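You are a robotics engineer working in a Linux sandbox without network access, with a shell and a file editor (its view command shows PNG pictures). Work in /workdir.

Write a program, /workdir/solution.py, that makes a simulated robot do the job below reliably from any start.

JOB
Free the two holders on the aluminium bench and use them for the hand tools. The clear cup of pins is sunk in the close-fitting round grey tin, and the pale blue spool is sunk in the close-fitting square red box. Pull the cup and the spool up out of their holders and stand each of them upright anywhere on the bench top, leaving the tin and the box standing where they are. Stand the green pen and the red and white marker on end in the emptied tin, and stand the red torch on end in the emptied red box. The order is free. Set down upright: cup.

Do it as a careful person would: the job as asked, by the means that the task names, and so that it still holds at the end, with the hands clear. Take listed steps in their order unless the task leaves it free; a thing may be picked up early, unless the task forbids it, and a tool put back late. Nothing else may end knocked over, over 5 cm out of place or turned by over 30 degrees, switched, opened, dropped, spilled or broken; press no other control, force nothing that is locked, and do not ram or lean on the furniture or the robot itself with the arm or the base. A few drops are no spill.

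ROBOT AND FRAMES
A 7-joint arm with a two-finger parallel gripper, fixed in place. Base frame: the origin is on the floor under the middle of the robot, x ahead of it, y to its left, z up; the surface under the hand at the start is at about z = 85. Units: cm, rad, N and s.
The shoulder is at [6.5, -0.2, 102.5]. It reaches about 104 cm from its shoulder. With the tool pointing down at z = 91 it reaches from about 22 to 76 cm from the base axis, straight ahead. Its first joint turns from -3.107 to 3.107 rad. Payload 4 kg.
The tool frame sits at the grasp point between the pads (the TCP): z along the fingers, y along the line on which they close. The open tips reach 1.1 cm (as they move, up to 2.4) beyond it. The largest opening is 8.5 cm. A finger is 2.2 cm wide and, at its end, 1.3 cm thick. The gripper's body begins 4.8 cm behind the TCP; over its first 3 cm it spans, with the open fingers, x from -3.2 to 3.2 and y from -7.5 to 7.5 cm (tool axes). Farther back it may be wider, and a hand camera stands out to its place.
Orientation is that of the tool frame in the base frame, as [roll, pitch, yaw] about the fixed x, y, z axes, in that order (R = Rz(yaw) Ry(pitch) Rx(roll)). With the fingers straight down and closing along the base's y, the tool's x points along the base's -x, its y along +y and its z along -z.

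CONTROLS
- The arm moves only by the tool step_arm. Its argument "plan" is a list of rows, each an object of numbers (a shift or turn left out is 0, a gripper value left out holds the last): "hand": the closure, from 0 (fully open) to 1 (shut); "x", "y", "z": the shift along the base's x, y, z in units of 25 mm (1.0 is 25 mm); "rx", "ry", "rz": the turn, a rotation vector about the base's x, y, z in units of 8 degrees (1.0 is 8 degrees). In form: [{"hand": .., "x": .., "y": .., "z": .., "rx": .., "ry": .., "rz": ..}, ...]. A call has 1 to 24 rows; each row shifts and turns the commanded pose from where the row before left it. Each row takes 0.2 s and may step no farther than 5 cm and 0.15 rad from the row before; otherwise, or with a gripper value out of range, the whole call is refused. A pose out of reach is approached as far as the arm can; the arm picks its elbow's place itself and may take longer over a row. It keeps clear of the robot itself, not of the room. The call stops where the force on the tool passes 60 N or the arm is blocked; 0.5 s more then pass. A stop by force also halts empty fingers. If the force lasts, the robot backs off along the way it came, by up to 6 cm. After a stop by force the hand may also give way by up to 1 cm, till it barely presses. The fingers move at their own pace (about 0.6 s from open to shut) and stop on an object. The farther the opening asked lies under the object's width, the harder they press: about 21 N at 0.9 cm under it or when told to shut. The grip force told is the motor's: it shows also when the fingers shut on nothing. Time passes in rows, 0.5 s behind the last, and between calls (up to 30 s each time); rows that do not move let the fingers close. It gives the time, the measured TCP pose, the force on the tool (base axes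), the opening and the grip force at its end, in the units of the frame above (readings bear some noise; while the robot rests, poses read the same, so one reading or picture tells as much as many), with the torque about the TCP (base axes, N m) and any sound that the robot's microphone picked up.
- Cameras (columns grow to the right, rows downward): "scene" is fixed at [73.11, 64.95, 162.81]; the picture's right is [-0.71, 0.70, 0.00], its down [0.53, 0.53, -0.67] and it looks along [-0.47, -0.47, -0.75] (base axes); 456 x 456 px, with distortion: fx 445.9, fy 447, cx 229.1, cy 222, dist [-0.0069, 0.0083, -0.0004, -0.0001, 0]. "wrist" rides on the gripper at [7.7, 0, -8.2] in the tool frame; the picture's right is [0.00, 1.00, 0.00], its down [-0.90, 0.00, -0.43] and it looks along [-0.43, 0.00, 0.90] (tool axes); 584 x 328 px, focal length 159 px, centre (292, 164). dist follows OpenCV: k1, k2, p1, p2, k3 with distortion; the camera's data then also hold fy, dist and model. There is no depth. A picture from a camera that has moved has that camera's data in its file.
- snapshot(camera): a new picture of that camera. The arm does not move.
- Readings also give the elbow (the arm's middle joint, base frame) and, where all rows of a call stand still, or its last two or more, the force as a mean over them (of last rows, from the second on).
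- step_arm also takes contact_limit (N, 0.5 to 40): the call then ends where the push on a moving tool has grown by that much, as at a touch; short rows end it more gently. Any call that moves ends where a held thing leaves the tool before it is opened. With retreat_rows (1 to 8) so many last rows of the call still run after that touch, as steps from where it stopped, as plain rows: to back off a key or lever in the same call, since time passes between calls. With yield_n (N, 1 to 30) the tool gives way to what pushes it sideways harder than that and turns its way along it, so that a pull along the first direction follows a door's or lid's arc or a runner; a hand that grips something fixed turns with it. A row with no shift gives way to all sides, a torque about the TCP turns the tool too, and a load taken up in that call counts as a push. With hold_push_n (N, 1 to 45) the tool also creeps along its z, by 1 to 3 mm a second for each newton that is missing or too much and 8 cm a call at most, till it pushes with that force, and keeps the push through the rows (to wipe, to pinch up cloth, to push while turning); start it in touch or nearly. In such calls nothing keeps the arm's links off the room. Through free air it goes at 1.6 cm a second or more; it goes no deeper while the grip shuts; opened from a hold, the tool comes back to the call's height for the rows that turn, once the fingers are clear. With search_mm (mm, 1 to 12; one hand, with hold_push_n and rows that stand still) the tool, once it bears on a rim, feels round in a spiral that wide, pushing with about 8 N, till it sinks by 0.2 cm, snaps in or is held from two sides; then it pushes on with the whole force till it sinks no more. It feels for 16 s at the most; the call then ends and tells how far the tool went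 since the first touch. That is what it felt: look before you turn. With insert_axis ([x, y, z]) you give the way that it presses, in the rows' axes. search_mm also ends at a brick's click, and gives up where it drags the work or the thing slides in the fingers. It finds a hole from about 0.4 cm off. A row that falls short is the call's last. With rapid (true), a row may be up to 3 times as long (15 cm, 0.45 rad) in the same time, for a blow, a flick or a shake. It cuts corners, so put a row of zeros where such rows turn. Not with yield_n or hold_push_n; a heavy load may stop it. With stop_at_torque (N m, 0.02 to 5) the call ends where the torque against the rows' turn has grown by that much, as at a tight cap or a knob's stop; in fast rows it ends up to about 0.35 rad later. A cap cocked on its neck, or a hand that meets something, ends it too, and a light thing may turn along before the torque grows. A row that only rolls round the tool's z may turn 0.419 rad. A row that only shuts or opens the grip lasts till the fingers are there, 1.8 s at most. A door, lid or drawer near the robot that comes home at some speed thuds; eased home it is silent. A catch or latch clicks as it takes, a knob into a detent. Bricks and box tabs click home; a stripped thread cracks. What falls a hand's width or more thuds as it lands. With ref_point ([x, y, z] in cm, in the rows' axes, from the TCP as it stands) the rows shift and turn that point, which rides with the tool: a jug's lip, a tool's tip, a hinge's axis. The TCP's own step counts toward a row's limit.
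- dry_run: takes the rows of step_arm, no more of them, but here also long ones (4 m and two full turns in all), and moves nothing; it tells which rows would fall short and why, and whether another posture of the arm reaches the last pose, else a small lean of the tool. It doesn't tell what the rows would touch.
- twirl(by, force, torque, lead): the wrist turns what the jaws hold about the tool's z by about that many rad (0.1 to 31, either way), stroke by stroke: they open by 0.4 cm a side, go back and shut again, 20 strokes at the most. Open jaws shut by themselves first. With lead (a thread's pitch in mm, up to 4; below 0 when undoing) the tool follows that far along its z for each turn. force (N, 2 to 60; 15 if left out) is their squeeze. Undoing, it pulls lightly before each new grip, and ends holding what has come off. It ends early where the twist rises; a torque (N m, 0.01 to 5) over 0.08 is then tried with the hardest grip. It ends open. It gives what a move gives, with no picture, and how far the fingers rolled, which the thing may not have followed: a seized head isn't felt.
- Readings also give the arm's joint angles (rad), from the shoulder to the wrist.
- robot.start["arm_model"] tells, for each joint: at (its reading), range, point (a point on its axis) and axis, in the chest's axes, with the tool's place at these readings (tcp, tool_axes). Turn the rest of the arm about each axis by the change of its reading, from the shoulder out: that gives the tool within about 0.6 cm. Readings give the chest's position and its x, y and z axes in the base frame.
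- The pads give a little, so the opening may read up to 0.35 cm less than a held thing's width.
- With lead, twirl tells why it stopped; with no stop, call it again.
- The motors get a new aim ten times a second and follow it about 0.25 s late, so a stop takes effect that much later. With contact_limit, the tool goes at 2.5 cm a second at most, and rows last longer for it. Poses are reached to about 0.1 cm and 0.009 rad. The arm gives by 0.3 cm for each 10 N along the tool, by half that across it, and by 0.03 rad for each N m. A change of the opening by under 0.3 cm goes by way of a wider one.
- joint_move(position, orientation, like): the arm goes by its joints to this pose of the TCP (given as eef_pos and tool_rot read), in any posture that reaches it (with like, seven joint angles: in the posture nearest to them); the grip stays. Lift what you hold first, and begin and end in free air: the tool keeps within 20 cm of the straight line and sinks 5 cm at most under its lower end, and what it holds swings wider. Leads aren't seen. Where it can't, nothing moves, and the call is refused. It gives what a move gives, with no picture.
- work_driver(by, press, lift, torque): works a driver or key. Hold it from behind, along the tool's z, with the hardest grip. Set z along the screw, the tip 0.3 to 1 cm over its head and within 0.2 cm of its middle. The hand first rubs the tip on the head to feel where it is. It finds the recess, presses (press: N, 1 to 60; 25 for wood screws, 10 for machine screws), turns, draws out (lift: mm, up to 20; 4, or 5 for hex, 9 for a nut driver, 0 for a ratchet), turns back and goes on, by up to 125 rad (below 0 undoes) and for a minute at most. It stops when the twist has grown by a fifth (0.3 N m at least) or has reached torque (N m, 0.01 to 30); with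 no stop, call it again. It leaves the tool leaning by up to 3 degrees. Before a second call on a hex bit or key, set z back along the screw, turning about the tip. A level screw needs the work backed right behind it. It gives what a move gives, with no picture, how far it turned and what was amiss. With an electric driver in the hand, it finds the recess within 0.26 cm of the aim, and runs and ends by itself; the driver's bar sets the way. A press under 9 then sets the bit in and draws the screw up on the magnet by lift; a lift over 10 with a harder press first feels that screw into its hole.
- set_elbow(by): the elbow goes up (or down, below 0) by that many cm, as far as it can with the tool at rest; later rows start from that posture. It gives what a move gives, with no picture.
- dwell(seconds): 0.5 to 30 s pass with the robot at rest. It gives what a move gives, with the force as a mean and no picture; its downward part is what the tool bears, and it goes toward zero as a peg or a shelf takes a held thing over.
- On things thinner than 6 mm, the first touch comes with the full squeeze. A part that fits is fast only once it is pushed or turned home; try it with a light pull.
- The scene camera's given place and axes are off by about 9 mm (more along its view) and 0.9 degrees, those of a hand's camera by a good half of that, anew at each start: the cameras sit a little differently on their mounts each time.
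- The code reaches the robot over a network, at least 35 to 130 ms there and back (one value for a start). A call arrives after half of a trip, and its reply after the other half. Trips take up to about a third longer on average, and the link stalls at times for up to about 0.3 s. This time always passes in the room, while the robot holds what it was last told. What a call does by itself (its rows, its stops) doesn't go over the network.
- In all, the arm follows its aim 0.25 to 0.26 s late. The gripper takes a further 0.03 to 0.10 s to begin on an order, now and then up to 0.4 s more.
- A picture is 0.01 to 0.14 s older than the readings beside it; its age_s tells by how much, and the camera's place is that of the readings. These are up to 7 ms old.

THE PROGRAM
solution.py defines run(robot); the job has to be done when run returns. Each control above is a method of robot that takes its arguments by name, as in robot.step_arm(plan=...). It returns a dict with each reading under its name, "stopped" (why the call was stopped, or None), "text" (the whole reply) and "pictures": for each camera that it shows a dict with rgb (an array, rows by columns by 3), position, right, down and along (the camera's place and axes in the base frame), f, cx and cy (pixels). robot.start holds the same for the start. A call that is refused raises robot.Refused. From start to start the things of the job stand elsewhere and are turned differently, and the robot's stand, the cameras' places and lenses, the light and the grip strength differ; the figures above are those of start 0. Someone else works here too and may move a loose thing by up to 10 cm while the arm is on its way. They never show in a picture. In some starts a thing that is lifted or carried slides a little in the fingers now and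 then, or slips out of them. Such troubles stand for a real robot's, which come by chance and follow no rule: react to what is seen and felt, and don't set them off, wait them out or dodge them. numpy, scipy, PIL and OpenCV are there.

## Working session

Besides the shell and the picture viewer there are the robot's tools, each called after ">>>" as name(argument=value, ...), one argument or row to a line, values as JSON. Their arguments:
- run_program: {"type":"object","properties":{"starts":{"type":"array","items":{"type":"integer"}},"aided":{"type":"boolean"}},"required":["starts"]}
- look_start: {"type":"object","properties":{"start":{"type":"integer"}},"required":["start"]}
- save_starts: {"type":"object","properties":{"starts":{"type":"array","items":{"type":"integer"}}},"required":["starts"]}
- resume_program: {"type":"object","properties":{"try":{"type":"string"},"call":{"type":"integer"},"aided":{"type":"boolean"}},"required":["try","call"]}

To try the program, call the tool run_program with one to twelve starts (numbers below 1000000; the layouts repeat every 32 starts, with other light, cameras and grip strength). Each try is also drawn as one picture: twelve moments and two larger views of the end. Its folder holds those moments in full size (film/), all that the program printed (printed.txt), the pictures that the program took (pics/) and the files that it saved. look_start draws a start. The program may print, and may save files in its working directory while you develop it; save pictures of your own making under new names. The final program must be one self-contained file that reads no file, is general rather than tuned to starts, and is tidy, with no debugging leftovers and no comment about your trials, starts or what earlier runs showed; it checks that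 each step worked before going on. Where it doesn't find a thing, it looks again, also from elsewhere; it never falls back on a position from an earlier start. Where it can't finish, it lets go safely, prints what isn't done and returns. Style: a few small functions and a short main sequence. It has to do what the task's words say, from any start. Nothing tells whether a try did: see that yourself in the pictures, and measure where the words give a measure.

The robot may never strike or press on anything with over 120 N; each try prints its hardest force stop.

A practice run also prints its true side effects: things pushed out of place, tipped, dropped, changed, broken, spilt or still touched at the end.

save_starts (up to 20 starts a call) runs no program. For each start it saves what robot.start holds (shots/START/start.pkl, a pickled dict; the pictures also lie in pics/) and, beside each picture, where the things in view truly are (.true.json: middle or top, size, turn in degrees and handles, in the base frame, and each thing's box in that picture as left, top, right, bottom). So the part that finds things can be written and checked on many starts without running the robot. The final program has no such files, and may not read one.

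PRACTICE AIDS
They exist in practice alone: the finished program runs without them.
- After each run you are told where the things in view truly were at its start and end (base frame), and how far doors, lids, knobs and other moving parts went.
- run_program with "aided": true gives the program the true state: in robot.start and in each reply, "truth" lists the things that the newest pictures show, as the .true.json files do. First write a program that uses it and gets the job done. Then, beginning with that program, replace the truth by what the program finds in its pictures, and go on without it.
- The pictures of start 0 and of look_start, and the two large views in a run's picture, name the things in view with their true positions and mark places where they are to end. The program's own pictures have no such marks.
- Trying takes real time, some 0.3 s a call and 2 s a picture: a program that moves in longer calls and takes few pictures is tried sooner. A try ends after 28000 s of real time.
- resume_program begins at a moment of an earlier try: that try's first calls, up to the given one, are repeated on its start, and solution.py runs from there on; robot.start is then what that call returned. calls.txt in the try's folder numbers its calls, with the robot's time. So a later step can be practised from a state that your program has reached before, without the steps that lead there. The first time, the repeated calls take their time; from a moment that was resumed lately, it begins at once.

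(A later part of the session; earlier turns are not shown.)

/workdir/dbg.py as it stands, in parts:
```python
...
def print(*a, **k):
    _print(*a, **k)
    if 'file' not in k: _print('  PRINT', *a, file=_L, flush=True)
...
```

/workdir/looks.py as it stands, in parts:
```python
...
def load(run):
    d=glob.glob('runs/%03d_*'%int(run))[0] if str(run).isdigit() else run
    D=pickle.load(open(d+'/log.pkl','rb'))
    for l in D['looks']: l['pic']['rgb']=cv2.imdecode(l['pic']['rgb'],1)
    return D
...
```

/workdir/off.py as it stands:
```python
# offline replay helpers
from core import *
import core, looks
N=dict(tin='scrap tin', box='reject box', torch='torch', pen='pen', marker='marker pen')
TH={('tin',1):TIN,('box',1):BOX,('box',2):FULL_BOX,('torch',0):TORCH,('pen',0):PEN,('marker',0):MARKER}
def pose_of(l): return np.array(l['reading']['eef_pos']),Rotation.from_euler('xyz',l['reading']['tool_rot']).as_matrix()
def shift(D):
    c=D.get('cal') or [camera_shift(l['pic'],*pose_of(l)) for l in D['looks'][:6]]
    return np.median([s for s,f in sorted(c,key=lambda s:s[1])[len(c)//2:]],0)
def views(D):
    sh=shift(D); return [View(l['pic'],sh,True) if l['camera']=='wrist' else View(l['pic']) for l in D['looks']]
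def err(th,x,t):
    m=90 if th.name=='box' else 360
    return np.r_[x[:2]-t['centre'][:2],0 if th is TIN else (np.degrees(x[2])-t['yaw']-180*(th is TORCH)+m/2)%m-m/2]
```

```bash
cd /workdir && cat core.py | sed -n 520,1100p
```

```text
    """Balls (x, y, z, radius) in the tool frame that fill the hand and wrist; the first four are the fingers."""
    side = np.array([(0, width / 2 + 0.6, finger_reach(width) - 1.3, 1.2), (0, width / 2 + 1.7, -2.5, 1.8),
                     (0, 0.15 * width + 4.2, -6.3, 2.2), (6.5, 2.5, -17, 3.0)])
    wrist = [(0, 0, -8.5, 3.8), (8.2, 0, -9.3, 3.0)] + [(0, 0, z, 4.7) for z in (-13, -18, -24, -31)]
    return np.vstack([np.stack([side, side * [1, -1, 1, 1]], 1).reshape(-1, 4), wrist])


def gaps(p, R, balls, obstacles):
    """The room round each ball at each pose; the bench counts for all but the fingers."""
    centres = p[:, None] + balls[:, :3] @ R.transpose(0, 2, 1)
    room = obstacles.query(centres, distance_upper_bound=10)[0].clip(0, 10)
    room[:, 4:] = np.minimum(room, centres[..., 2] - BENCH)[:, 4:]
    return room - balls[:, 3]


def raised(p, R, height):
    """The poses lifted by that much, and drawn in where the arm would come to be stretched out."""
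    wrist = p + height * UP - 31 * R[..., 2] - SHOULDER
    excess = norm(wrist[..., :2]) - np.sqrt(71 ** 2 - wrist[..., 2] ** 2)
    return p + height * UP - excess.clip(0, height / 2)[..., None] * unit(wrist * [1, 1, 0])


# What is held: the balls that fill it, and hand poses that would set it down, with their costs.
Load = namedtuple("Load", "name width balls ps Rs costs")


class Hand:
    """The robot's moves and looks."""

    def __init__(self, robot):
        self.robot, self.reading = robot, robot.start
        self.arm, self.bench = Arm(robot.start), Bench()
        self.load = None
        self.relaid = Counter()  # how often each tool has been laid down to be taken anew
        self.shifts = []  # measurements of the wrist camera's shift, each with its fit

    @property
    def p(self):
        return np.array(self.reading["eef_pos"])

    @property
    def R(self):
        return Rotation.from_euler("xyz", self.reading["tool_rot"]).as_matrix()

    @property
    def width(self):
        return self.reading["width"]

    def look(self):
        picture = self.robot.snapshot(camera="wrist")["pictures"]["wrist"]
        if self.width > OPEN - 0.15 and len(self.shifts) < 8:
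            self.shifts.append(camera_shift(picture, self.p, self.R))
        best = sorted(self.shifts, key=lambda shift: shift[1])[len(self.shifts) // 2:]
        view = View(picture, np.median([shift for shift, _ in best], 0), on_wrist=True)
        self.bench.carve(view)
        return view

    def grip(self, width):
        self.reading = self.robot.step_arm(plan=[{"hand": max(1 - width / OPEN, 0)}])
        self.load = None

    def take(self, reading):
        self.reading = reading
        if self.load:
            self.bench.last_held[self.load.name] = self.p + self.R @ self.load.balls[0, :3]
            if self.width < 0.55 * self.load.width:
                self.bench.slipped.add(self.load.name)
                self.load = None
                raise Setback("it slipped out of the fingers")

    def follow(self, ps, Rs, step=4.5, touch=None):
        """Go through the poses; with touch (N), stop at a contact and tell whether there was one."""
        ps, Rs = np.vstack([self.p, ps]), np.concatenate([[self.R], Rs])
        turns = Rotation.from_matrix(Rs[1:] @ Rs[:-1].transpose(0, 2, 1)).as_rotvec()
        rows = []
        for shift, turn in zip(np.diff(ps, axis=0), turns):
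            count = int(max(norm(shift) / step, norm(turn) / 0.14)) + 1
            values = np.r_[shift / 2.5, turn / np.radians(8)] / count
            rows += [dict(zip(("x", "y", "z", "rx", "ry", "rz"), values.tolist()))] * count
        for first in range(0, len(rows), 24):
            self.take(self.robot.step_arm(plan=rows[first:first + 24], **({"contact_limit": touch} if touch else {})))
            if self.reading["stopped"]:
                break
        if touch and self.reading["stopped"]:
            return True
        if norm(self.p - ps[-1]) > 1.5:
            raise OutOfReach("the arm fell short")
        return False

    def line(self, p, R=None, **options):
        return self.follow([p], [self.R if R is None else R], **options)

    def leg(self, p, R, posture):
        """Go to a near pose by the joints or, where that is refused, in a straight line if the arm is steady on it."""
        angles = Rotation.from_matrix(R).as_euler("xyz")
        try:
            self.take(self.robot.joint_move(position=p.tolist(), orientation=angles.tolist(), like=posture.tolist()))
        except self.robot.Refused:
            if singular(np.linspace(self.reading["joint angles"], posture, 9)).max() < 0.7:
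                self.line(p, R)
        if norm(self.p - p) > 1.5:
            raise OutOfReach("the arm fell short")

    def swing(self, p, R):
        """Go to a pose by the joints, in short legs, arching over whatever is in the way."""
        (goal,), (strain,) = self.arm.postures(p[None], R[None])
        if strain >= NEVER:
            raise OutOfReach("it is out of reach")
        t = np.linspace(0, 1, 25)
        q = np.linspace(self.reading["joint angles"], goal, len(t))
        balls, obstacles = hand_balls(self.width), self.bench.obstacles()
        if self.load:
            balls = np.vstack([balls, self.load.balls])

        def room(lift):
            return gaps(*self.arm.forward(q - np.outer(lift, np.eye(7)[1]))[:2], balls, obstacles).min(1)

        lift = np.zeros(len(t))
        first, last = room(lift)[[0, -1]]
        wanted = np.minimum(4, np.minimum(first + 15 * t, last + 15 * (1 - t))) - 0.01
        for _ in range(15):
            lift += 0.03 * (room(lift) < wanted)
        legs = int(abs(q[-1] - q[0]).max() / 0.9) + 1
        stops = np.linspace(0, len(t) - 1, legs + 1).astype(int)
        way = (q - np.outer(maximum_filter1d(lift, 2 * (len(t) // legs) + 1), np.eye(7)[1]))[stops]
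        way = way[(norm(way - q[0]) > 0) & (norm(way - q[-1]) > 0)]
        way[singular(way) > 0.5, 1] = -0.25
        for waypoint in [*zip(*self.arm.forward(way)[:2], way), (p, R, q[-1])]:
            self.leg(*waypoint)

    def cost(self, p, R, balls, obstacles, rise):
        """How awkward each pose is, with the way down to it: strain on the joints and lack of room."""
        cost = self.arm.postures(p, R)[1] + self.arm.postures(p + rise * UP, R)[1]
        room = np.min([gaps(p + height * UP, R, balls, obstacles) for height in (0, rise / 2, rise)], 0)
        return cost + (((3 - room).clip(0) / 1.5) ** 3).sum(1)

    def survey(self, height, swerve):
        """Views of the bench from five places above it."""
        stations = [(1.3, 48), (1.0, 31), (0.7, 52), (0.4, 31), (0.1, 48)]
        views = []
        self.grip(OPEN)
        for yaw, distance in stations[::1 if azimuth(self.p) > 0.7 else -1]:
            with suppress(OutOfReach):
                self.swing(level(SHOULDER + distance * heading(yaw + swerve), height), pointing(yaw + swerve, 0.25))
            views.append(self.look())
        return views


# ---------------------------------------------------------------- the steps

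def reach_for(hand, thing, grasps, costs, opening):
    """Come down to the best grasp, looking twice on the way and starting over if the thing has moved.

    Returns the thing's pose and the number of the grasp.
    """
    def look_again(expected, sure=False):
        view = hand.look()
        pose = hand.bench.locate(thing, [view], expected, 14)
        return expected if pose is None and sure and thing.score(view, expected[None], 0.4)[0] > 0.25 else pose

    def grasp(pose):
        return [option[choice] for option in grasps(pose)]

    expected = hand.bench.poses.get(thing.name)
    for _ in range(5):
        if expected is None:
            raise Setback(f"the {thing.name} was not found")
        cost = costs(expected)
        choice = cost.argmin()
        if cost[choice] > 45:
            raise Setback(f"there is no way to get at the {thing.name}")
        p, R = grasp(expected)
        hand.swing(raised(p, R, 12), R)
        hand.grip(OPEN)
        pose = look_again(expected)
        if not agree(thing, pose, expected, 2.5):
            expected = pose
            continue
        p, R = grasp(pose)
        hand.grip(opening)
        if hand.line(p + 4.5 * UP, R, touch=8):
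            raise Setback("the hand met something on its way down")
        expected, pose = pose, look_again(pose, sure=True)
        if agree(thing, pose, expected, 1.2):
            p, R = grasp(pose)
            hand.line(p + 3 * UP, R)
            if hand.line(p, R, step=0.3, touch=5) and hand.p[2] > p[2] + 0.6:
                raise Setback("the fingers met something")
            return pose, choice
        hand.line(raised(p, R, 12))
        expected = hand.bench.poses[thing.name]
    raise Setback(f"the {thing.name} could not be reached")


def close_on(hand, load):
    hand.grip(0)
    if abs(hand.width - load.width) > 0.55:
        hand.grip(hand.width + 2.5)
        raise Setback("the fingers did not close on it")
    hand.load = load
    hand.bench.slipped.discard(load.name)


def lower(hand, p, R, slack):
    """Lower what is held by touch; tells whether it came to bear between 3 cm above p and `slack` below it."""
    if hand.p[2] > p[2] + 3.5 and hand.line(p + 3 * UP, R, step=0.4, touch=3):
        return False
    return hand.line(p - slack * UP, R, step=0.2, touch=3)


def set_down(hand):
    """Put what is held on a bare spot of the bench, and rise clear of it."""
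    load = hand.load
    for _ in range(4):
        p, R = load.ps[load.costs.argmin()], load.Rs[load.costs.argmin()]
        load.costs[norm(load.ps - p) < 6] += 100
        with suppress(OutOfReach):
            if norm(hand.p - p) > 4:
                hand.swing(p + 8 * UP, R)
            if lower(hand, p, R, 2.5):
                break
            hand.line(p + 8 * UP)
    else:
        hand.line(level(hand.p, BENCH), step=0.2, touch=3)
    hand.grip(load.width + 2.5)
    hand.line(hand.p - 5 * hand.R[:, 2], step=1.5)
    hand.line(raised(hand.p, hand.R, 6))


def filling_load(hand, filling, source, place):
    """The cup or spool between the fingers, with the spots round its place that it can be carried straight to."""
    bench, radius, p, R = hand.bench, filling.width / 2, hand.p - (FLOOR - BENCH) * UP, hand.R
    spots = np.vstack([place + distance * heading(AROUND) for distance in (12.5, 14.5, 17, 20, 23)])
    turns = about_up(azimuth(spots) - azimuth(place))
    ps, Rs = spots + turns @ (p - place), turns @ R
    ways = np.linspace(place + 8 * unit(spots - place), spots, 8, axis=1)
    costs = bench.crowding(ways, radius, source.name) + bench.hindrance(spots, radius) + 0.1 * norm(spots - place)
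    costs += hand.cost(ps, Rs, hand_balls(OPEN), bench.obstacles(), 8)
    return Load(filling.name, filling.width, np.array([[*((place + radius * UP - p) @ R), radius]]), ps, Rs, costs)


def take_out(hand, filling):
    """Lift the cup or the spool from its holder, or from where it landed, carry it low and stand it on the bench."""
    bench, holder = hand.bench, filling.holder
    source = filling.alone if holder in bench.emptied else filling.full
    rise = holder.top - FLOOR + SLIDE
    yaws, tilts = (a.ravel() for a in np.meshgrid(AROUND, np.radians([0, 10, 20, 30, 40, 50])))
    Rs = pointing(yaws, tilts)
    Rs, tilts = np.concatenate([Rs, Rs * [-1, -1, 1]]), np.tile(tilts, 2)

    def grasps(pose):
        return np.tile(level(pose, FLOOR + filling.grip), (len(Rs), 1)), Rs

    def costs(pose):
        return hand.cost(*grasps(pose), hand_balls(OPEN), bench.obstacles(source.name), rise + 0.5) + 8 * tilts

    pose, _ = reach_for(hand, source, grasps, costs, OPEN)
    load = filling_load(hand, filling, source, level(pose, BENCH))
    close_on(hand, load)
    bench.forget(filling.name)
    start, goal, goal_R = hand.p, load.ps[load.costs.argmin()], load.Rs[load.costs.argmin()]
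    pull = start + np.r_[np.linspace(0.8, rise, 10), rise][:, None] * UP
    clear = pull[-1] + 10.5 * unit((goal - start) * [1, 1, 0])
    try:
        hand.follow([*pull, clear, clear, goal + SLIDE * UP], [hand.R] * 13 + [goal_R], step=3)
    finally:
        if norm((hand.p - start)[:2]) > 4:
            bench.emptied.add(holder)
            bench.note(holder.name, holder.cloud(bench.poses[holder.name]))
    set_down(hand)
    views = [hand.look()]
    if bench.locate(holder, views, bench.poses[holder.name], 3, steady=0.8) is None:
        raise Setback(f"the {holder.name} was not seen in its place")
    if not bench.shows(filling, views):
        raise Setback("it was not seen upright on the bench")


def pinched_load(hand, spool, pose):
    """The toppled spool held by a flange, with ways of standing it on its other one."""
    bench, middle = hand.bench, level(pose, BENCH + spool.radius)
    inward = (middle - hand.p) @ hand.R
    spots = np.vstack([middle + distance * heading(AROUND[::2]) for distance in (6, 12, 18, 26)])
    spots, ahead = np.repeat(spots, len(AROUND), 0), np.tile(heading(AROUND), (len(spots), 1))
    Rs = frame(np.broadcast_to(-np.sign(inward[1]) * UP, ahead.shape), ahead)
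    ps = level(spots, BENCH + spool.length / 2) - Rs @ inward
    costs = bench.crowding(spots[:, None], spool.radius, spool.name) + bench.hindrance(spots, spool.radius)
    for back in 0, 5:
        costs += hand.cost(ps - back * ahead, Rs, hand_balls(spool.width + 2.5), bench.obstacles(spool.name), 8)
    return Load(spool.name, spool.width, np.array([[*inward, 5.8]]), ps, Rs, costs + 0.1 * norm(spots - middle))


def stand_back_up(hand, filling):
    """Pinch the toppled spool's top flange from above, turn the spool on end and stand it on the bench.

    Both ends look alike; the one farther from the holder is taken for the top.
    """
    spool, opening = filling.toppled, 3.5
    grips, tilts, sides = (a.ravel() for a in np.meshgrid(spool.grips, np.radians([-30, -15, 0, 15, 30]), [1, -1]))

    def grasps(pose):
        foot, axis = spool.lying(pose)
        Rs = pointing(pose[2] + sides * np.pi / 2, tilts)
        return foot + grips[:, None] * axis - (spool.bands[0][3] + 0.1 + finger_reach(0)) * Rs[:, :, 2], Rs

    def costs(pose):
        outward = (pose - hand.bench.poses[filling.holder.name])[:2] @ heading(pose[2])[:2]
        cost = hand.cost(*grasps(pose), hand_balls(opening), hand.bench.obstacles(spool.name), 10)
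        return cost + 8 * abs(tilts) + 30 * (outward * (grips - spool.length / 2) < 0)

    pose, _ = reach_for(hand, spool, grasps, costs, opening)
    close_on(hand, pinched_load(hand, spool, pose))
    hand.bench.forget(spool.name)
    hand.line(raised(hand.p, hand.R, 10), step=1)
    set_down(hand)
    hand.grip(OPEN)
    if not hand.bench.shows(filling, [hand.look()]):
        raise Setback("it was not seen upright on the bench")


def in_hand(tool, p, R, pose):
    """The foot and axis of a lying tool in the hand's frame, once the fingers have centred it."""
    foot, axis = tool.lying(pose)
    return (foot - p) @ R * [1, 0, 1], unit(axis @ R * [1, 0, 1])


def tool_balls(tool, foot, axis):
    return np.c_[foot + np.linspace(0, tool.length, 8)[:, None] * axis, np.full(8, tool.radius)]


def tool_load(hand, tool, pose, wanted):
    """The tool between the fingers, with ways of laying it down that make the wanted grasp an easy one."""
    place, balls = level(pose, BENCH), tool_balls(tool, *in_hand(tool, hand.p, hand.R, pose))
    spots = np.vstack([place] + [place + distance * heading(AROUND[::2]) for distance in (5, 10, 16)])
    spots, angles = np.repeat(spots, 8, 0), np.tile(AROUND[::3] - np.pi, len(spots))
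    turns = about_up(angles)
    (ps, Rs), retaken = ((spots + turns @ (p - place), turns @ R) for p, R in ((hand.p, hand.R), wanted))
    body = ps[:, None] + balls[:, :3] @ Rs.transpose(0, 2, 1)
    costs = hand.bench.crowding(body, tool.radius, tool.name) + 0.1 * norm(spots - place) + 0.5 * abs(angles)
    for poses in (ps, Rs), retaken:
        costs += hand.cost(*poses, hand_balls(tool.width + 2.5), hand.bench.obstacles(tool.name), 8)
    return Load(tool.name, tool.width, balls, ps, Rs, costs)


def standing_poses(hand, berth, foot, axis):
    """Hand poses, from all sides, that stand the held tool in its holder, and their costs."""
    ahead = heading(AROUND)
    upright = np.cos(berth.lean) * UP + np.sin(berth.lean) * ahead
    Rs = frame(upright, unit(ahead - np.tan(berth.lean) * UP)) @ frame(axis, unit(UP - axis[2] * axis)).T
    ps = level(hand.bench.poses[berth.holder.name], FLOOR) + (berth.entries[0] + berth.press) * ahead - Rs @ foot
    balls, obstacles = hand_balls(berth.tool.width + 2), hand.bench.obstacles(berth.name)
    backed_off = gaps(ps - 7 * Rs[:, :, 2], Rs, balls, obstacles)
    cost = hand.cost(ps, Rs, np.vstack([balls, tool_balls(berth.tool, foot, axis)[::2]]), obstacles, 10)
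    cost += 20 * singular(hand.arm.postures(ps - 7 * Rs[:, :, 2] + 9 * UP, Rs)[0]) ** 2
    return ps, Rs, cost + (((2 - backed_off).clip(0) / 1.5) ** 3).sum(1)


def held_colours(hand, tool):
    """How strongly the held tool's colour shows in each of the picture's rows that it crosses."""
    view, spine = hand.look(), hand.p + hand.load.balls[:, :3] @ hand.R.T
    rows, columns = view.pixels(spine)
    radius = view.focal[1] * tool.radius / norm(spine - view.position)
    strip = view.maps[tool.bands[0][0]][:, int(columns.mean()) - 4:][:, :9].max(1)
    index = np.arange(len(strip))
    return strip * ((index > min(rows - radius)) & (index < max(rows + radius)))


def lay_anew(hand, tool, reason):
    hand.relaid[tool.name] += 1
    raise Setback(f"{reason}, so it is laid down and taken anew")


def pick_up(hand, berth):
    """Take a lying tool near its top end; returns its foot and axis in the hand's frame, and how it looks there.

    A tool whose top end is out of reach or too close to something is taken anywhere, to be laid down better.
    """
    tool, opening = berth.tool, berth.tool.width + 2.5
    grips, tilts, sides = (a.ravel() for a in np.meshgrid(tool.grips, np.radians([-30, -15, 0, 10, 20, 30]), [1, -1]))
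    proper = (grips > berth.holder.top - FLOOR + 3) & (tilts >= 0)

    def grasps(pose):
        foot, axis = tool.lying(pose)
        Rs = pointing(pose[2] + np.pi * (sides > 0), sides * tilts)
        points = foot + grips[:, None] * axis
        above = BENCH + 0.12 + finger_reach(tool.width) * np.cos(tilts) + 1.1 * abs(np.sin(tilts)) - points[:, 2]
        return points - Rs[:, :, 2] * (above.clip(0.3) / np.cos(tilts))[:, None], Rs

    def later(pose):
        """For each proper grasp, how much more awkward than the best one it makes standing the tool."""
        holds = [in_hand(tool, p, R, pose) for p, R in zip(*(options[proper] for options in grasps(pose)))]
        cost = [standing_poses(hand, berth, *hold)[2].min() for hold in holds] + abs(grips[proper] - tool.grips[0])
        return cost - cost.min()

    def costs(pose):
        cost = np.full(len(grips), min(10.0 * (1 + hand.relaid[tool.name]), 35))
        cost[proper] = later(pose)
        return cost + hand.cost(*grasps(pose), hand_balls(opening), hand.bench.obstacles(tool.name), 5)

    pose, choice = reach_for(hand, tool, grasps, costs, opening)
    foot, axis = in_hand(tool, hand.p, hand.R, pose)
    wanted = choice if proper[choice] else np.flatnonzero(proper)[(later(pose) + 10 * tilts[proper]).argmin()]
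    close_on(hand, tool_load(hand, tool, pose, [options[wanted] for options in grasps(pose)]))
    hand.bench.forget(tool.name)
    colours = held_colours(hand, tool)
    hand.line(hand.p + 5 * UP, step=1)
    if not proper[choice]:
        lay_anew(hand, tool, "its top end is hard to get at")
    return foot, axis, colours


def find_standing(hand, berth, views):
    """Look for the tool on end in its holder; notes how it stands and returns the fit."""
    tool, floor = berth.tool, level(hand.bench.poses[berth.holder.name], FLOOR)
    depth, room = berth.holder.top - FLOOR, 3.9 - tool.radius

    def stance(x):
        """x: the offsets from the holder's middle at the rim and at the foot."""
        foot = floor + level(x[..., 2:], 0)
        return foot, unit(floor + level(x, depth) - foot)

    def score(x, slack):
        outside = (norm(x.reshape(-1, 2, 2)) - room).clip(0).sum(1)
        return best_two([tool.match(view, *stance(x), slack, berth.shows) for view in views]) - outside

    guesses = np.random.default_rng(0).uniform(-room, room, (6000, 4))
    x, fit = best_fit(score, guesses, np.full(4, 0.4))
    if fit > SEEN:
        hand.bench.note(tool.name, tube(*stance(x), tool.length, tool.radius))
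    return fit


def insert(hand, berth, p, R, ahead, colours):
    """Lower the held tool past its holder's rim and onto the bottom; tells whether it got there."""
    over = (berth.holder.top - FLOOR + SLIDE) * UP
    entries = [p + (entry - berth.entries[0] - berth.press) * ahead for entry in berth.entries]
    hand.swing(entries[0] + over, R)
    if np.sum((colours > 0.8) & (held_colours(hand, berth.tool) < 0.1)) > 7 and hand.relaid[berth.name] < 2:
        lay_anew(hand, berth.tool, "it seems to have shifted in the fingers")
    for entry in entries:
        hand.line(entry + over, R)
        if not hand.line(entry + 2.5 * UP, R, step=0.4, touch=3):
            hand.line(entry + berth.press * ahead + 2.5 * UP, R, step=0.3)
            return lower(hand, entry + berth.press * ahead, R, 1.2)
        if hand.p[2] < p[2] + 3.5:
            return True
        hand.line(entry + over, R)
    return False


def stand_tool(hand, berth):
    """Pick a tool up, turn it on end, lower it into its holder and let go."""
    tool = berth.tool
    foot, axis, colours = pick_up(hand, berth)
    ps, Rs, cost = standing_poses(hand, berth, foot, axis)
    best, R = cost.argmin(), Rs[cost.argmin()]
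    if not insert(hand, berth, ps[best], R, heading(AROUND[best]), colours):
        raise Setback(f"it did not reach the bottom of the {berth.holder.name}")
    hand.grip(tool.width + 2)
    hand.line(hand.p - 7 * R[:, 2], step=1.5)
    hand.line(raised(hand.p, R, 9))
    hand.grip(OPEN)
    if find_standing(hand, berth, [hand.look()]) <= SEEN:
        raise Setback(f"it was not seen standing in the {berth.holder.name}")


def back_off(hand):
    """After a setback: let things come to rest, rise clear, and put down what is still held."""
    with suppress(Setback):
        hand.take(hand.robot.dwell(seconds=2))
    with suppress(Setback):
        hand.line(raised(hand.p, hand.R, np.clip(107 - hand.p[2], 0, 10)))
    with suppress(Setback):
        if hand.load:
            set_down(hand)


def take_stock(hand, variant):
    """Survey the bench and note where things are; returns the jobs still to do."""
    bench = hand.bench
    views = hand.survey(*((118, 0.0), (112, -0.2), (115, 0.2))[variant % 3])
    bench.map_top(views)
    for berth in BERTHS:
        bench.forget(berth.name)
    for filling in FILLINGS[::-1]:
        bench.locate(filling.holder if filling.holder in bench.emptied else filling.full, views, steady=1.2)
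    left = [filling for filling in FILLINGS if not bench.shows(filling, views)]
    for berth in BERTHS:
        standing = find_standing(hand, berth, views) if berth.holder in bench.emptied else 0
        lying = bench.locate(berth.tool, views, least=max(standing, SEEN))
        if lying is not None or standing <= SEEN:
            left.append(berth)
    return left


def step_for(bench, job):
    """The step that a job calls for as things stand, if any."""
    if job in BERTHS:
        return stand_tool if job.holder in bench.emptied else None
    if job.name in bench.toppled:
        return stand_back_up
    return take_out if job.name in bench.poses or job.holder not in bench.emptied else None


def next_job(bench, left, tries):
    """The first job that can be done now; one that keeps failing goes last and is given up in the end."""
    ready = [job for job in left if step_for(bench, job) and tries[job.name] < 8]
    return min(ready, key=lambda job: tries[job.name] // 4, default=None)


def run(robot):
    hand, tries = Hand(robot), Counter()
    left = take_stock(hand, 0)
    while job := next_job(hand.bench, left, tries):
        tries[job.name] += 1
        try:
            step_for(hand.bench, job)(hand, job)
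            left.remove(job)
            if left:
                continue
        except (Setback, robot.Refused) as setback:
            print(f"{job.name}: {setback}")
            back_off(hand)
        left = take_stock(hand, sum(tries.values()))
    print(f"Not put in place: {', '.join(job.name for job in left)}." if left else "Done.")
```

```bash
cd /workdir && cat dbg.py && cat summ.py looks.py replay.py && awk -F't' '1' runs/023_start56/log.txt | grep -n "t2[0-4][0-9]" | head -60
```

```text
# ================================================================ development wrapper
import pickle as _pk, time as _tm, traceback as _tb
_L = open('log.txt', 'w'); _D = {'looks': [], 'finds': []}; _T = {}; _last = {}
_N = dict(tin='scrap tin', box='reject box', torch='torch', pen='pen', marker='marker pen', cup='pin cup', pins='pin cup', flange='sleeving spool', spool='sleeving spool')
def _log(*a): print(*a, file=_L, flush=True)
def _r(x, n=1): return np.round(np.asarray(x, float), n).tolist()
class _Spy:
    def __init__(s, robot): s.r = robot; s.start = robot.start; s.Refused = robot.Refused; s.now = robot.start; s.up(robot.start); _D['start'] = {k: v for k, v in robot.start.items() if k != 'pictures'}
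    def up(s, r):
        for t in r.get('truth', []): _T[t['name']] = t
    def snapshot(s, camera):
        r = s.r.snapshot(camera=camera); s.up(r); pic = dict(r['pictures'][camera]); pic['rgb'] = cv2.imencode('.png', pic['rgb'])[1]
        _D['looks'].append(dict(camera=camera, pic=pic, truth=dict(_T), fresh=[t['name'] for t in r.get('truth', [])], reading={k: v for k, v in s.now.items() if k not in ('pictures', 'truth', 'text')}))
        return r
    def __getattr__(s, n):
        def f(**k):
            try: r = getattr(s.r, n)(**k)
            except s.Refused as x: _log('  REFUSED', n, str(x)[:100], _r(k.get('like', []))); raise
            s.now = r
            snd = [l for l in r['text'].split('\n') if 'sound' in l or 'hear' in l]
            what = 'grip %.2f' % k['plan'][0]['hand'] if 'plan' in k and 'hand' in k['plan'][0] else '%s %d' % (n[:4], len(k.get('plan', [])))
            _log('    ', what, 't%.0f' % r['t'], _r(r['eef_pos']), 'w', r['width'], 'F', _r(r['force'], 0), 'q', _r(r['joint angles']), (r['stopped'] or '')[:60], *snd, 'LIKE %.2f' % abs(np.array(k['like']) - r['joint angles']).max() if 'like' in k else '')
            return r
        return f
def _wrap(name, after, owner=None):
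    f = getattr(owner, name) if owner else globals()[name]
    def g(*a, **k):
        r = f(*a, **k); after(r, *a, **k); return r
    setattr(owner, name, g) if owner else globals().__setitem__(name, g)
def _truth(*names):
    for n in names:
        t = _T.get(_N[n])
        if t: _log('  TRUTH', n, t['centre'], 'yaw', t['yaw'], 'tilt', t['tilt'], 'z', t['foot_top_z'])
def _found(r, thing, views, points, *a):
    t = _T.get(_N[thing.name]); x, fit = _last.pop('fit', (np.zeros(3), -1)); e = ''
    if t:
        m = 90 if thing.name == 'box' else 360
        e = 'err %s %.0f' % (_r(x[:2] - t['centre'][:2], 2), 0 if thing.name in ('tin', 'cup', 'spool') else (np.degrees(x[2]) - t['yaw'] - 180 * (thing.name == 'torch') + m / 2) % m - m / 2)
    _log('  FIND', thing.name, 'look', len(_D['looks']) - 1, 'n', len(views), _r(x), 'fit %.2f' % fit, e, 'NONE' if r is None else '')
    _D['finds'].append((thing.name, len(getattr(thing, 'outlines', ())), len(_D['looks']) - 1, len(views), None if len(points) > 3000 else points.mean(0)))
def _stood(r, hand, berth, views):
    _log('  STAND', berth.tool.name, 'look', len(_D['looks']) - 1, _r(_last['fit'][0]), 'fit %.2f' % _last['fit'][1]); _truth(berth.tool.name, berth.holder.name)
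def _colours(r, hand, tool):
    t = _T.get(_N[tool.name]); b = hand.load.balls; first = hand.p[2] < 92
    _D.setdefault('held', []).append(dict(look=len(_D['looks']) - 1, name=tool.name, balls=b, colours=r, first=first, alpha=_last.get('alpha', 0)))
    if first: _last['col'] = r; _pivot(hand, tool); return
    ch = np.sum((_last['col'] > 0.8) & (r < 0.1))
    if not t: _log('  CHANGE', tool.name, '%d' % ch); return
    c = (np.array(t['centre']) - hand.p) @ hand.R
    _log('  SLIDE', tool.name, _r(c - b[:, :3].mean(0)), 'h %.1f' % (t['foot_top_z'][1] - t['foot_top_z'][0]), 'dz %.1f' % (t['foot_top_z'][0] - (hand.p + hand.R @ b[0, :3])[2]), 'change %d' % ch)
_PIVOTS = {}
def _pivot(hand, tool):
    todo = _PIVOTS.get(tool.name); _last['alpha'] = 0
    if not todo: return
    a = _last['alpha'] = todo.pop(0); load = hand.load; foot, top = load.balls[[0, -1], :3]; axis = unit(top - foot); pinch = foot - foot[0] / axis[0] * axis
    _log('  PIVOT', tool.name, a); hand.grip(tool.width + 1.5)
    R = hand.R @ Rotation.from_rotvec([0, -np.radians(a) * np.sign(axis[0]), 0]).as_matrix()
    hand.line(hand.p + (hand.R - R) @ pinch + 0.012 * abs(a) * UP, R, step=0.5); hand.grip(0); hand.load = load
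_wrap('held_colours', _colours)
_wrap('best_fit', lambda r, *a: _last.update(fit=r)); _wrap('find', _found); _wrap('find_standing', _stood)
_wrap('camera_shift', lambda r, *a: (_D.setdefault('cal', []).append(r), _log('     CAL', _r(r[0], 2), '%.2f' % r[1])))
_wrap('close_on', lambda r, hand, thing: (_last.update(tool=thing.name), _log('  HELD', thing.name, hand.width, 'tilt %.0f' % np.degrees(np.arccos(-hand.R[2, 2])), 'cam', 'up' if hand.R[2, 0] > 0.05 else 'dn' if hand.R[2, 0] < -0.05 else '-')))
_wrap('lower', lambda r, hand, p, *a: _log('  LOWER %.2f' % (hand.p[2] - p[2]), r))
_wrap('take_out', lambda r, hand, f: _truth(f.name, f.holder.name))
_wrap('stand_back_up', lambda r, hand, f: _truth(f.name, f.holder.name)); _wrap('insert', lambda r, hand, b, p, *a: _log('  INSERT', b.name, r, '%.1f' % (hand.p[2] - p[2])))
_DROP = []
if _DROP:
    BERTHS = (); _follow = Hand.follow
    def _dropping(hand, ps, Rs, **k):
        if _DROP and hand.load and hand.load.name == 'spool' and len(ps) > 10:
            _DROP.pop(); share = np.random.default_rng(int(abs(hand.p[0]) * 1000)).uniform(0.35, 1.0); _log('  DROP %.2f' % share)
            _follow(hand, [*ps[:11], ps[10] + share * (ps[11] - ps[10])], Rs[:12], **k); load = hand.load; hand.grip(OPEN); hand.bench.slipped.add('spool'); raise Setback('it slipped out of the fingers')
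        return _follow(hand, ps, Rs, **k)
    Hand.follow = _dropping
_run = run; _print = print
def print(*a, **k):
    _print(*a, **k)
    if 'file' not in k: _print('  PRINT', *a, file=_L, flush=True)
def run(robot):
    t0 = _tm.process_time()
    try: _run(_Spy(robot))
    except Exception as x: _log(_tb.format_exc()); _print('CRASH', repr(x))
    finally:
        if _T: _truth('cup', 'spool', 'tin', 'box', 'torch', 'pen', 'marker')
        _log('  CPU %.0f' % (_tm.process_time() - t0)); _pk.dump(_D, open('log.pkl', 'wb'))
import sys,glob,re
for run in sys.argv[1:]:
  for d in sorted(glob.glob('runs/%03d_start*'%int(run)),key=lambda d:int(d.split('start')[1])):
    L=open(d+'/log.txt').read().split('\n'); out=[]; minfit=1
    for l in L:
        w=l.split()
        if not w: continue
        if w[0]=='PRINT': out.append('['+' '.join(w[1:]).replace('its top end is hard to get at, so it is laid down and taken anew','aux').replace('it seems to have shifted in the fingers, so it is laid down and taken anew','shift').replace('it slipped out of the fingers','slip')[:44]+']')
        if w[0]=='HELD': out.append('%s%s%s'%(w[1][:2],w[4],w[6][0]))
        if w[0]=='LOWER' and (abs(float(w[1]))>0.6 or w[2]!='True'): out.append('low'+w[1])
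        if w[0]=='SLIDE':
            v=eval(re.search(r'\[.*?\]',l).group())
            if max(map(abs,v))>0.7: out.append('SLIDE%s h%s dz%s'%(v,w[w.index('h')+1],w[w.index('dz')+1]))
        if w[0] in('SLIDE','CHANGE') and int(w[-1])>2: out.append('c'+w[-1])
        if w[0]=='PIVOT': out.append('P'+w[-1])
        if w[0]=='INSERT' and (w[2]!='True' or abs(float(w[3]))>0.8): out.append('ins'+w[3])
        if w[0]=='FIND' and 'NONE' not in l and float(w[w.index('fit')+1])<0.55: out.append('weak-%s%s'%(w[1],w[w.index('fit')+1]))
        if w[0]=='Traceback': out.append('CRASH')
        if w[0]=='CPU': out.append('cpu'+w[1])
    T=[l for l in L if l.startswith('  TRUTH')][-7:]
    top={l.split()[1]:eval(l[l.index(' z ')+3:])[1] for l in T}
    print(d.split('start')[1]+':',' '.join(out),' '.join('%s%.1f'%(k[:2],top[k]) for k in top if k not in('tin','box')))
import sys,pickle,cv2,numpy as np,glob
def load(run):
    d=glob.glob('runs/%03d_*'%int(run))[0] if str(run).isdigit() else run
    D=pickle.load(open(d+'/log.pkl','rb'))
    for l in D['looks']: l['pic']['rgb']=cv2.imdecode(l['pic']['rgb'],1)
    return D
def sheet(ims,cols,sc=1.0,out='pics/z.png'):
    H=max(i.shape[0] for i in ims); W=max(i.shape[1] for i in ims)
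    ims=[cv2.copyMakeBorder(i,0,H-i.shape[0],0,W-i.shape[1],0) for i in ims]
    while len(ims)%cols: ims.append(np.zeros_like(ims[0]))
    im=np.vstack([np.hstack(ims[i:i+cols]) for i in range(0,len(ims),cols)])
    cv2.imwrite(out,cv2.resize(im,None,fx=sc,fy=sc,interpolation=cv2.INTER_AREA)[:,:,::-1])
if __name__=='__main__':
    ims=[]
    for a in sys.argv[3:]:
        run,ks=a.split(':'); D=load(run)
        for k in ks.split(','):
            im=D['looks'][int(k)]['pic']['rgb'].copy()
            if im.shape[0]>400: im=cv2.resize(im,(328,328),interpolation=cv2.INTER_AREA)
            cv2.putText(im,run+':'+k,(3,14),0,0.5,(255,255,0),2); ims.append(im)
    sheet(ims,int(sys.argv[1]),float(sys.argv[2]))
from off import *
import re,types
def state(d,upto):
    D=looks.load(d); V=views(D); hand=types.SimpleNamespace(arm=Arm(D['start']),bench=Bench()); b=hand.bench
    hand.cost=lambda *a: Hand.cost(hand,*a)
    for v in V[:upto+1]: b.carve(v)
    M=dict(tin=TIN,box=BOX,torch=TORCH,pen=PEN,marker=MARKER)
    for l in open(d+'/log.txt'):
        m=re.match(r'  (FIND|STAND) (\w+) look (\d+) (?:n (\d) )?(\[.*?\]) fit ([-\d.]+)',l)
        if not m or int(m[3])>upto: continue
        n,x=m[2],np.array(eval(m[5]))
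        if m[4]=='5': b.map_top(V[int(m[3])-4:int(m[3])+1])
        if m[1]=='STAND':
            B=[k for k in BERTHS if k.name==n][0]
            if float(m[6])>SEEN:
                fl=level(b.poses[B.holder.name],FLOOR); foot=fl+level(x[2:],0); b.note(n,tube(foot,unit(fl+level(x,B.holder.top-FLOOR)-foot),B.tool.length,B.tool.radius))
        elif 'NONE' in l: continue
        elif n in M: b.poses[n]=x; b.note(n,M[n].cloud(x))
        else: b.note(n,tube(level(x,BENCH),UP,9,3.3))
    return hand,V
if __name__=='__main__':
    hand,V=state('runs/021_start50',44); berth=BERTHS[2]; tool=berth.tool; pose=hand.bench.poses['marker']; opening=tool.width+2.5
    grips, tilts, sides = (a.ravel() for a in np.meshgrid(tool.grips, np.radians([-30, -15, 0, 10, 20, 30]), [1, -1]))
    proper = (grips > berth.holder.top - FLOOR + 3) & (tilts >= 0)
    foot, axis = tool.lying(pose); Rs = pointing(pose[2] + np.pi * (sides > 0), sides * tilts); points = foot + grips[:, None] * axis
    above = BENCH + 0.12 + finger_reach(tool.width) * np.cos(tilts) + 1.1 * abs(np.sin(tilts)) - points[:, 2]
    ps=points - Rs[:, :, 2] * (above.clip(0.3) / np.cos(tilts))[:, None]
    c=hand.cost(ps, Rs, hand_balls(opening), hand.bench.obstacles(tool.name), 5)
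    for i in np.where(proper)[0]:
        q,s=hand.arm.postures(ps[i:i+1],Rs[i:i+1])
        print(grips[i],round(np.degrees(tilts[i])),sides[i],'cost %.1f strain %.1f later %.1f'%(c[i],s[0],standing_poses(hand,berth,*in_hand(tool,ps[i],Rs[i],pose))[2].min()),q.round(1),gaps(ps[i:i+1],Rs[i:i+1],hand_balls(opening),hand.bench.obstacles('marker')).round(1))
104:     join 0 t202 [49.7, 30.3, 108.4] w 2.92 F [-0.0, -0.0, -3.0] q [0.3, 0.2, -0.1, 2.4, 0.4, -0.8, 1.0]  LIKE 0.01
106:     step 9 t204 [51.8, 26.6, 112.6] w 2.92 F [0.0, 0.0, -2.0] q [-0.0, 0.6, -0.3, 2.5, 0.6, -1.6, 0.2]  
107:     join 0 t205 [52.8, 26.7, 103.8] w 2.92 F [0.0, -0.0, -3.0] q [0.1, 0.8, -0.2, 2.5, 0.6, -1.7, 0.2]  LIKE 0.03
109:     step 1 t206 [52.8, 26.6, 104.0] w 2.92 F [-0.0, 1.0, -1.0] q [0.1, 0.8, -0.2, 2.5, 0.6, -1.7, 0.1]  
110:     step 16 t210 [52.9, 26.6, 97.7] w 2.92 F [-0.0, 0.0, -2.0] q [0.1, 1.0, -0.1, 2.5, 0.7, -1.8, 0.3]  
111:     step 1 t211 [52.8, 26.6, 97.8] w 2.92 F [0.0, 0.0, -2.0] q [0.1, 1.0, -0.1, 2.5, 0.7, -1.8, 0.3]  
112:     step 19 t214 [52.8, 26.7, 95.6] w 2.92 F [-1.0, 0.0, -1.0] q [0.0, 1.1, -0.2, 2.4, 0.7, -1.8, 0.4] stopped in row 13: the force on the tool changed by as much  
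115:     grip 0.42 t215 [52.8, 26.7, 95.6] w 4.96 F [1.0, -0.0, 0.0] q [0.0, 1.1, -0.2, 2.4, 0.7, -1.8, 0.4]  
116:     step 5 t217 [49.7, 23.6, 95.3] w 4.96 F [-0.0, -1.0, 0.0] q [-0.6, 1.4, -0.8, 2.5, 0.8, -1.4, 1.0]  
118:     dwel 0 t220 [49.7, 23.6, 95.3] w 4.96 F [-0.0, -0.0, -0.0] q [-0.6, 1.4, -0.8, 2.5, 0.8, -1.4, 1.0]  
119:     step 3 t221 [49.8, 23.6, 95.8] w 4.96 F [-1.0, 0.0, 0.0] q [-0.7, 1.6, -1.0, 2.5, 0.6, -1.2, 1.3]  
120:     grip 0.00 t222 [49.8, 23.6, 95.8] w 8.51 F [-0.0, -0.0, -1.0] q [-0.7, 1.6, -1.0, 2.5, 0.6, -1.2, 1.3]  
121:     join 0 t224 [50.6, 22.9, 105.0] w 8.51 F [0.0, 1.0, -0.0] q [-0.7, 1.2, -1.1, 2.5, 0.6, -1.1, 1.3]  LIKE 0.05
122:     join 0 t227 [60.6, 16.8, 92.4] w 8.47 F [-6.0, 11.0, 33.0] q [-0.5, 0.7, -0.8, 2.1, 0.4, -0.3, 0.8]  LIKE 0.08
123:     join 0 t228 [61.7, 16.3, 100.8] w 8.52 F [0.0, 0.0, 1.0] q [-0.5, 0.5, -0.8, 2.1, 0.4, -0.3, 0.8]  LIKE 0.01
124:     join 0 t231 [53.9, 7.9, 107.0] w 8.52 F [0.0, 0.0, -0.0] q [-0.2, 0.0, -0.4, 2.0, 0.2, 0.5, 0.4]  LIKE 0.01
125:     join 0 t234 [36.9, 6.1, 112.0] w 8.52 F [0.0, 0.0, 0.0] q [0.2, -0.2, -0.0, 1.8, -0.0, 1.3, 0.0]  LIKE 0.04
126:     join 0 t237 [52.1, 25.0, 112.0] w 8.52 F [-0.0, 0.0, -1.0] q [0.5, 0.3, -0.0, 1.3, 0.0, 1.3, -0.0]  LIKE 0.02
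127:     join 0 t239 [28.1, 22.2, 112.0] w 8.52 F [-0.0, 0.0, -0.0] q [0.7, -0.2, -0.0, 1.8, -0.0, 1.3, 0.0]  LIKE 0.04
128:     join 0 t241 [28.2, 42.8, 111.9] w 8.52 F [0.0, 0.0, 0.0] q [1.0, 0.2, -0.1, 1.4, 0.0, 1.3, 0.0]  LIKE 0.06
```

```bash
cd /workdir && cat pairs.py pairev.py pairev2.py held2.py; grep -n "CHANGE" runs/023_start{52,41,57,58}/log.txt; python -c "
import pickle;D=pickle.load(open('runs/023_start56/log.pkl','rb'));print(D['start']['arm_model']['range'])"
```

```text
from off import *
import glob,pickle,re,sys
out=[]
for d in sorted(glob.glob('runs/0*_start*')):
    try: D=pickle.load(open(d+'/log.pkl','rb'))
    except Exception: continue
    H=D.get('held') if isinstance(D,dict) else None
    if not H: continue
    sh=shift(D)
    for i in range(1,len(H)):
        if 'first' not in H[i] or H[i]['first'] or H[i-1]['name']!=H[i]['name']: continue
        rec=dict(run=d[5:],name=H[i]['name'],balls=H[i]['balls'],alpha=H[i].get('alpha',0),sh=sh,looks=[D['looks'][h['look']] for h in H[i-1:i+1]],k=H[i]['look'])
        l=rec['looks'][1]; t=l['truth'].get(N[rec['name']]); p,R=pose_of(l)
        rec['slide']=np.round((np.array(t['centre'])-p)@R-rec['balls'][:,:3].mean(0),1) if t else None
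        out.append(rec)
pickle.dump(out,open('pairs.pkl','wb'))
from collections import Counter
print(len(out),Counter(r['run'][:3] for r in out),Counter(r['name'] for r in out))
print([(r['run'],r['name'],r['alpha']) for r in out if r['alpha']])
from off import *
import pickle
P=pickle.load(open('pairs.pkl','rb')); T=dict(torch=TORCH,pen=PEN,marker=MARKER)
try: S=pickle.load(open('strips.pkl','rb'))
except Exception: S={}
for r in P:
    key=(r['run'],r['k']); tool=T[r['name']]
    if key not in S:
        S[key]=[]
        for l in r['looks']:
            pic=dict(l['pic']); pic['rgb']=cv2.imdecode(pic['rgb'],1); v=View(pic,r['sh'],True); p,R=pose_of(l)
            pts=p+r['balls'][:,:3]@R.T; rows,cols=v.pixels(pts); c=int(cols.mean())
            S[key].append(dict(rows=rows,map=v.maps[tool.bands[0][0]][:,c-40:c+41].copy(),rgb=pic['rgb'][:,c-40:c+41].copy(),dist=norm(pts-v.position)))
pickle.dump(S,open('strips.pkl','wb'))
def measure(tool,s):
    half=int(4+4*tool.radius); a,b=(x['map'][:,40-half:41+half].max(1) for x in s); rows=s[0]['rows']
    idx=np.arange(len(a)); old=np.sum(((a-b)*(abs(idx-rows[[0,-1]].mean())<np.ptp(rows)/2+2*half))>0.6)
    half=3; a,b=(x['map'][:,40-half:41+half].max(1) for x in s)
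    sign=np.sign(rows[0]-rows[-1]); t=(idx-rows[0])*sign; margin=159*tool.radius/s[0]['dist'][0]
    ok=t<margin
    ea=t[ok&(a>0.8)].max(initial=-200); eb=t[(t<=ea)&(b>0.2)].max(initial=-200)
    return old,ea,ea-eb
if __name__=='__main__':
  for n in T:
    print(n,' '.join('%s:%s%d/%d(%d)%s'%(r['run'][2:].replace('_start','.'),'a%d '%r['alpha'] if r['alpha'] else '',*np.array(measure(T[n],S[r['run'],r['k']]))[[0,2,1]],'' if r['slide'] is None or not r['alpha'] else ' z%.1f'%r['slide'][2])+' |' for r in P if r['name']==n))
from pairev import *
def red(rgb,name,off):
    r,g,b=np.moveaxis(rgb.astype(float)+off,-1,0)
    return 1-np.maximum(r,b)/g if name=='pen' else 1-np.maximum(g,b)/r
def m(tool,s,hi,lo,half,mg):
    a,b=(x['map'][:,40-half:41+half].max(1) for x in s); rows=s[0]['rows']; idx=np.arange(len(a))
    marg=mg*159*tool.radius/s[0]['dist']
    inside=(idx>(rows-marg).min())&(idx<(rows+marg).max())
    return np.sum(inside&(a>hi)&(b<lo))
for n in T:
    R=[r for r in P if r['name']==n]
    for hi,lo,half,mg in (0.8,0.3,int(4+4*T[n].radius),1),(0.8,0.1,int(4+4*T[n].radius),1),(0.9,0.05,int(4+4*T[n].radius),0.7),(0.8,0.1,4,1),(0.9,0.02,4,0.7),(0.6,0.02,6,0.7):
        v=[m(T[n],S[r['run'],r['k']],hi,lo,half,mg) for r in R]
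        print(n,hi,lo,half,mg,'true',['%d:%d'%(r['alpha'],x) for r,x in zip(R,v) if r['alpha']>5],'false',sorted([int(x) for r,x in zip(R,v) if not r['alpha']])[::-1][:10])
from off import *
import sys
ims=[]
for a in sys.argv[1:]:
    d,ks=a.split(':'); D=looks.load(d)
    H=D['held']; pairs=[(H[i-1],H[i]) for i in range(1,len(H)) if not H[i]['first']]
    for k in ks.split(','):
      for h in pairs[int(k)]:
        l=D['looks'][h['look']]; im=l['pic']['rgb'].copy()
        for b,c in enumerate(h['colours']):
            if np.isfinite(c): cv2.line(im,(345,int(b)),(351,int(b)),(int(255*c),int(255*c),255-int(255*c)),1)
        im=im[:,232:352].copy(); cv2.putText(im,'%s %d c%d'%(d[-2:],h['look'],np.sum(pairs[int(k)][0]['colours']-h['colours']>0.6)),(2,12),0,0.4,(255,255,0),1); ims.append(im)
looks.sheet(ims,min(12,len(ims)))
runs/023_start52/log.txt:79:  CHANGE torch 0
runs/023_start52/log.txt:108:  CHANGE pen 1
runs/023_start52/log.txt:140:  CHANGE marker 5
runs/023_start52/log.txt:198:  CHANGE marker 0
runs/023_start41/log.txt:79:  CHANGE torch 0
runs/023_start41/log.txt:110:  CHANGE pen 3
runs/023_start41/log.txt:180:  CHANGE marker 15
runs/023_start41/log.txt:256:  CHANGE marker 9
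runs/023_start57/log.txt:97:  CHANGE torch 0
runs/023_start57/log.txt:126:  CHANGE pen 0
runs/023_start57/log.txt:156:  CHANGE marker 11
runs/023_start57/log.txt:202:  CHANGE marker 11
runs/023_start57/log.txt:251:  CHANGE marker 0
runs/023_start58/log.txt:93:  CHANGE torch 3
runs/023_start58/log.txt:153:  CHANGE pen 0
runs/023_start58/log.txt:223:  CHANGE marker 14
runs/023_start58/log.txt:269:  CHANGE marker 17
[[-3.05433, 3.05433], [-2.19911, 2.19911], [-3.05433, 3.05433], [0.03491, 2.53073], [-3.05433, 3.05433], [-2.04204, 2.04204], [-3.05433, 3.05433]]
```

```bash
cd /workdir && python pairs.py && python held2.py runs/023_start52:2,3 runs/023_start41:2,3 runs/023_start57:2,3 && python - <<'E'
import cv2
im=cv2.imread('/workdir/pics/z.png'); print(im.shape)
E
```

```text
122 Counter({'021': 49, '023': 41, '018': 27, '017': 5}) Counter({'torch': 44, 'marker': 44, 'pen': 34})
[('018_start10', 'torch', 25), ('018_start10', 'torch', 12), ('018_start10', 'pen', 15), ('018_start10', 'pen', 4), ('018_start10', 'marker', 12), ('018_start11', 'torch', 25), ('018_start11', 'torch', 12), ('018_start11', 'pen', 15), ('018_start11', 'pen', 4), ('018_start11', 'marker', 12), ('018_start21', 'torch', 25), ('018_start21', 'torch', 12), ('018_start21', 'pen', 15), ('018_start21', 'pen', 4), ('018_start21', 'marker', 12), ('018_start26', 'torch', 25), ('018_start26', 'torch', 12), ('018_start26', 'pen', 4), ('018_start26', 'marker', 25), ('018_start26', 'marker', 12)]
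(328, 1440, 3)
```

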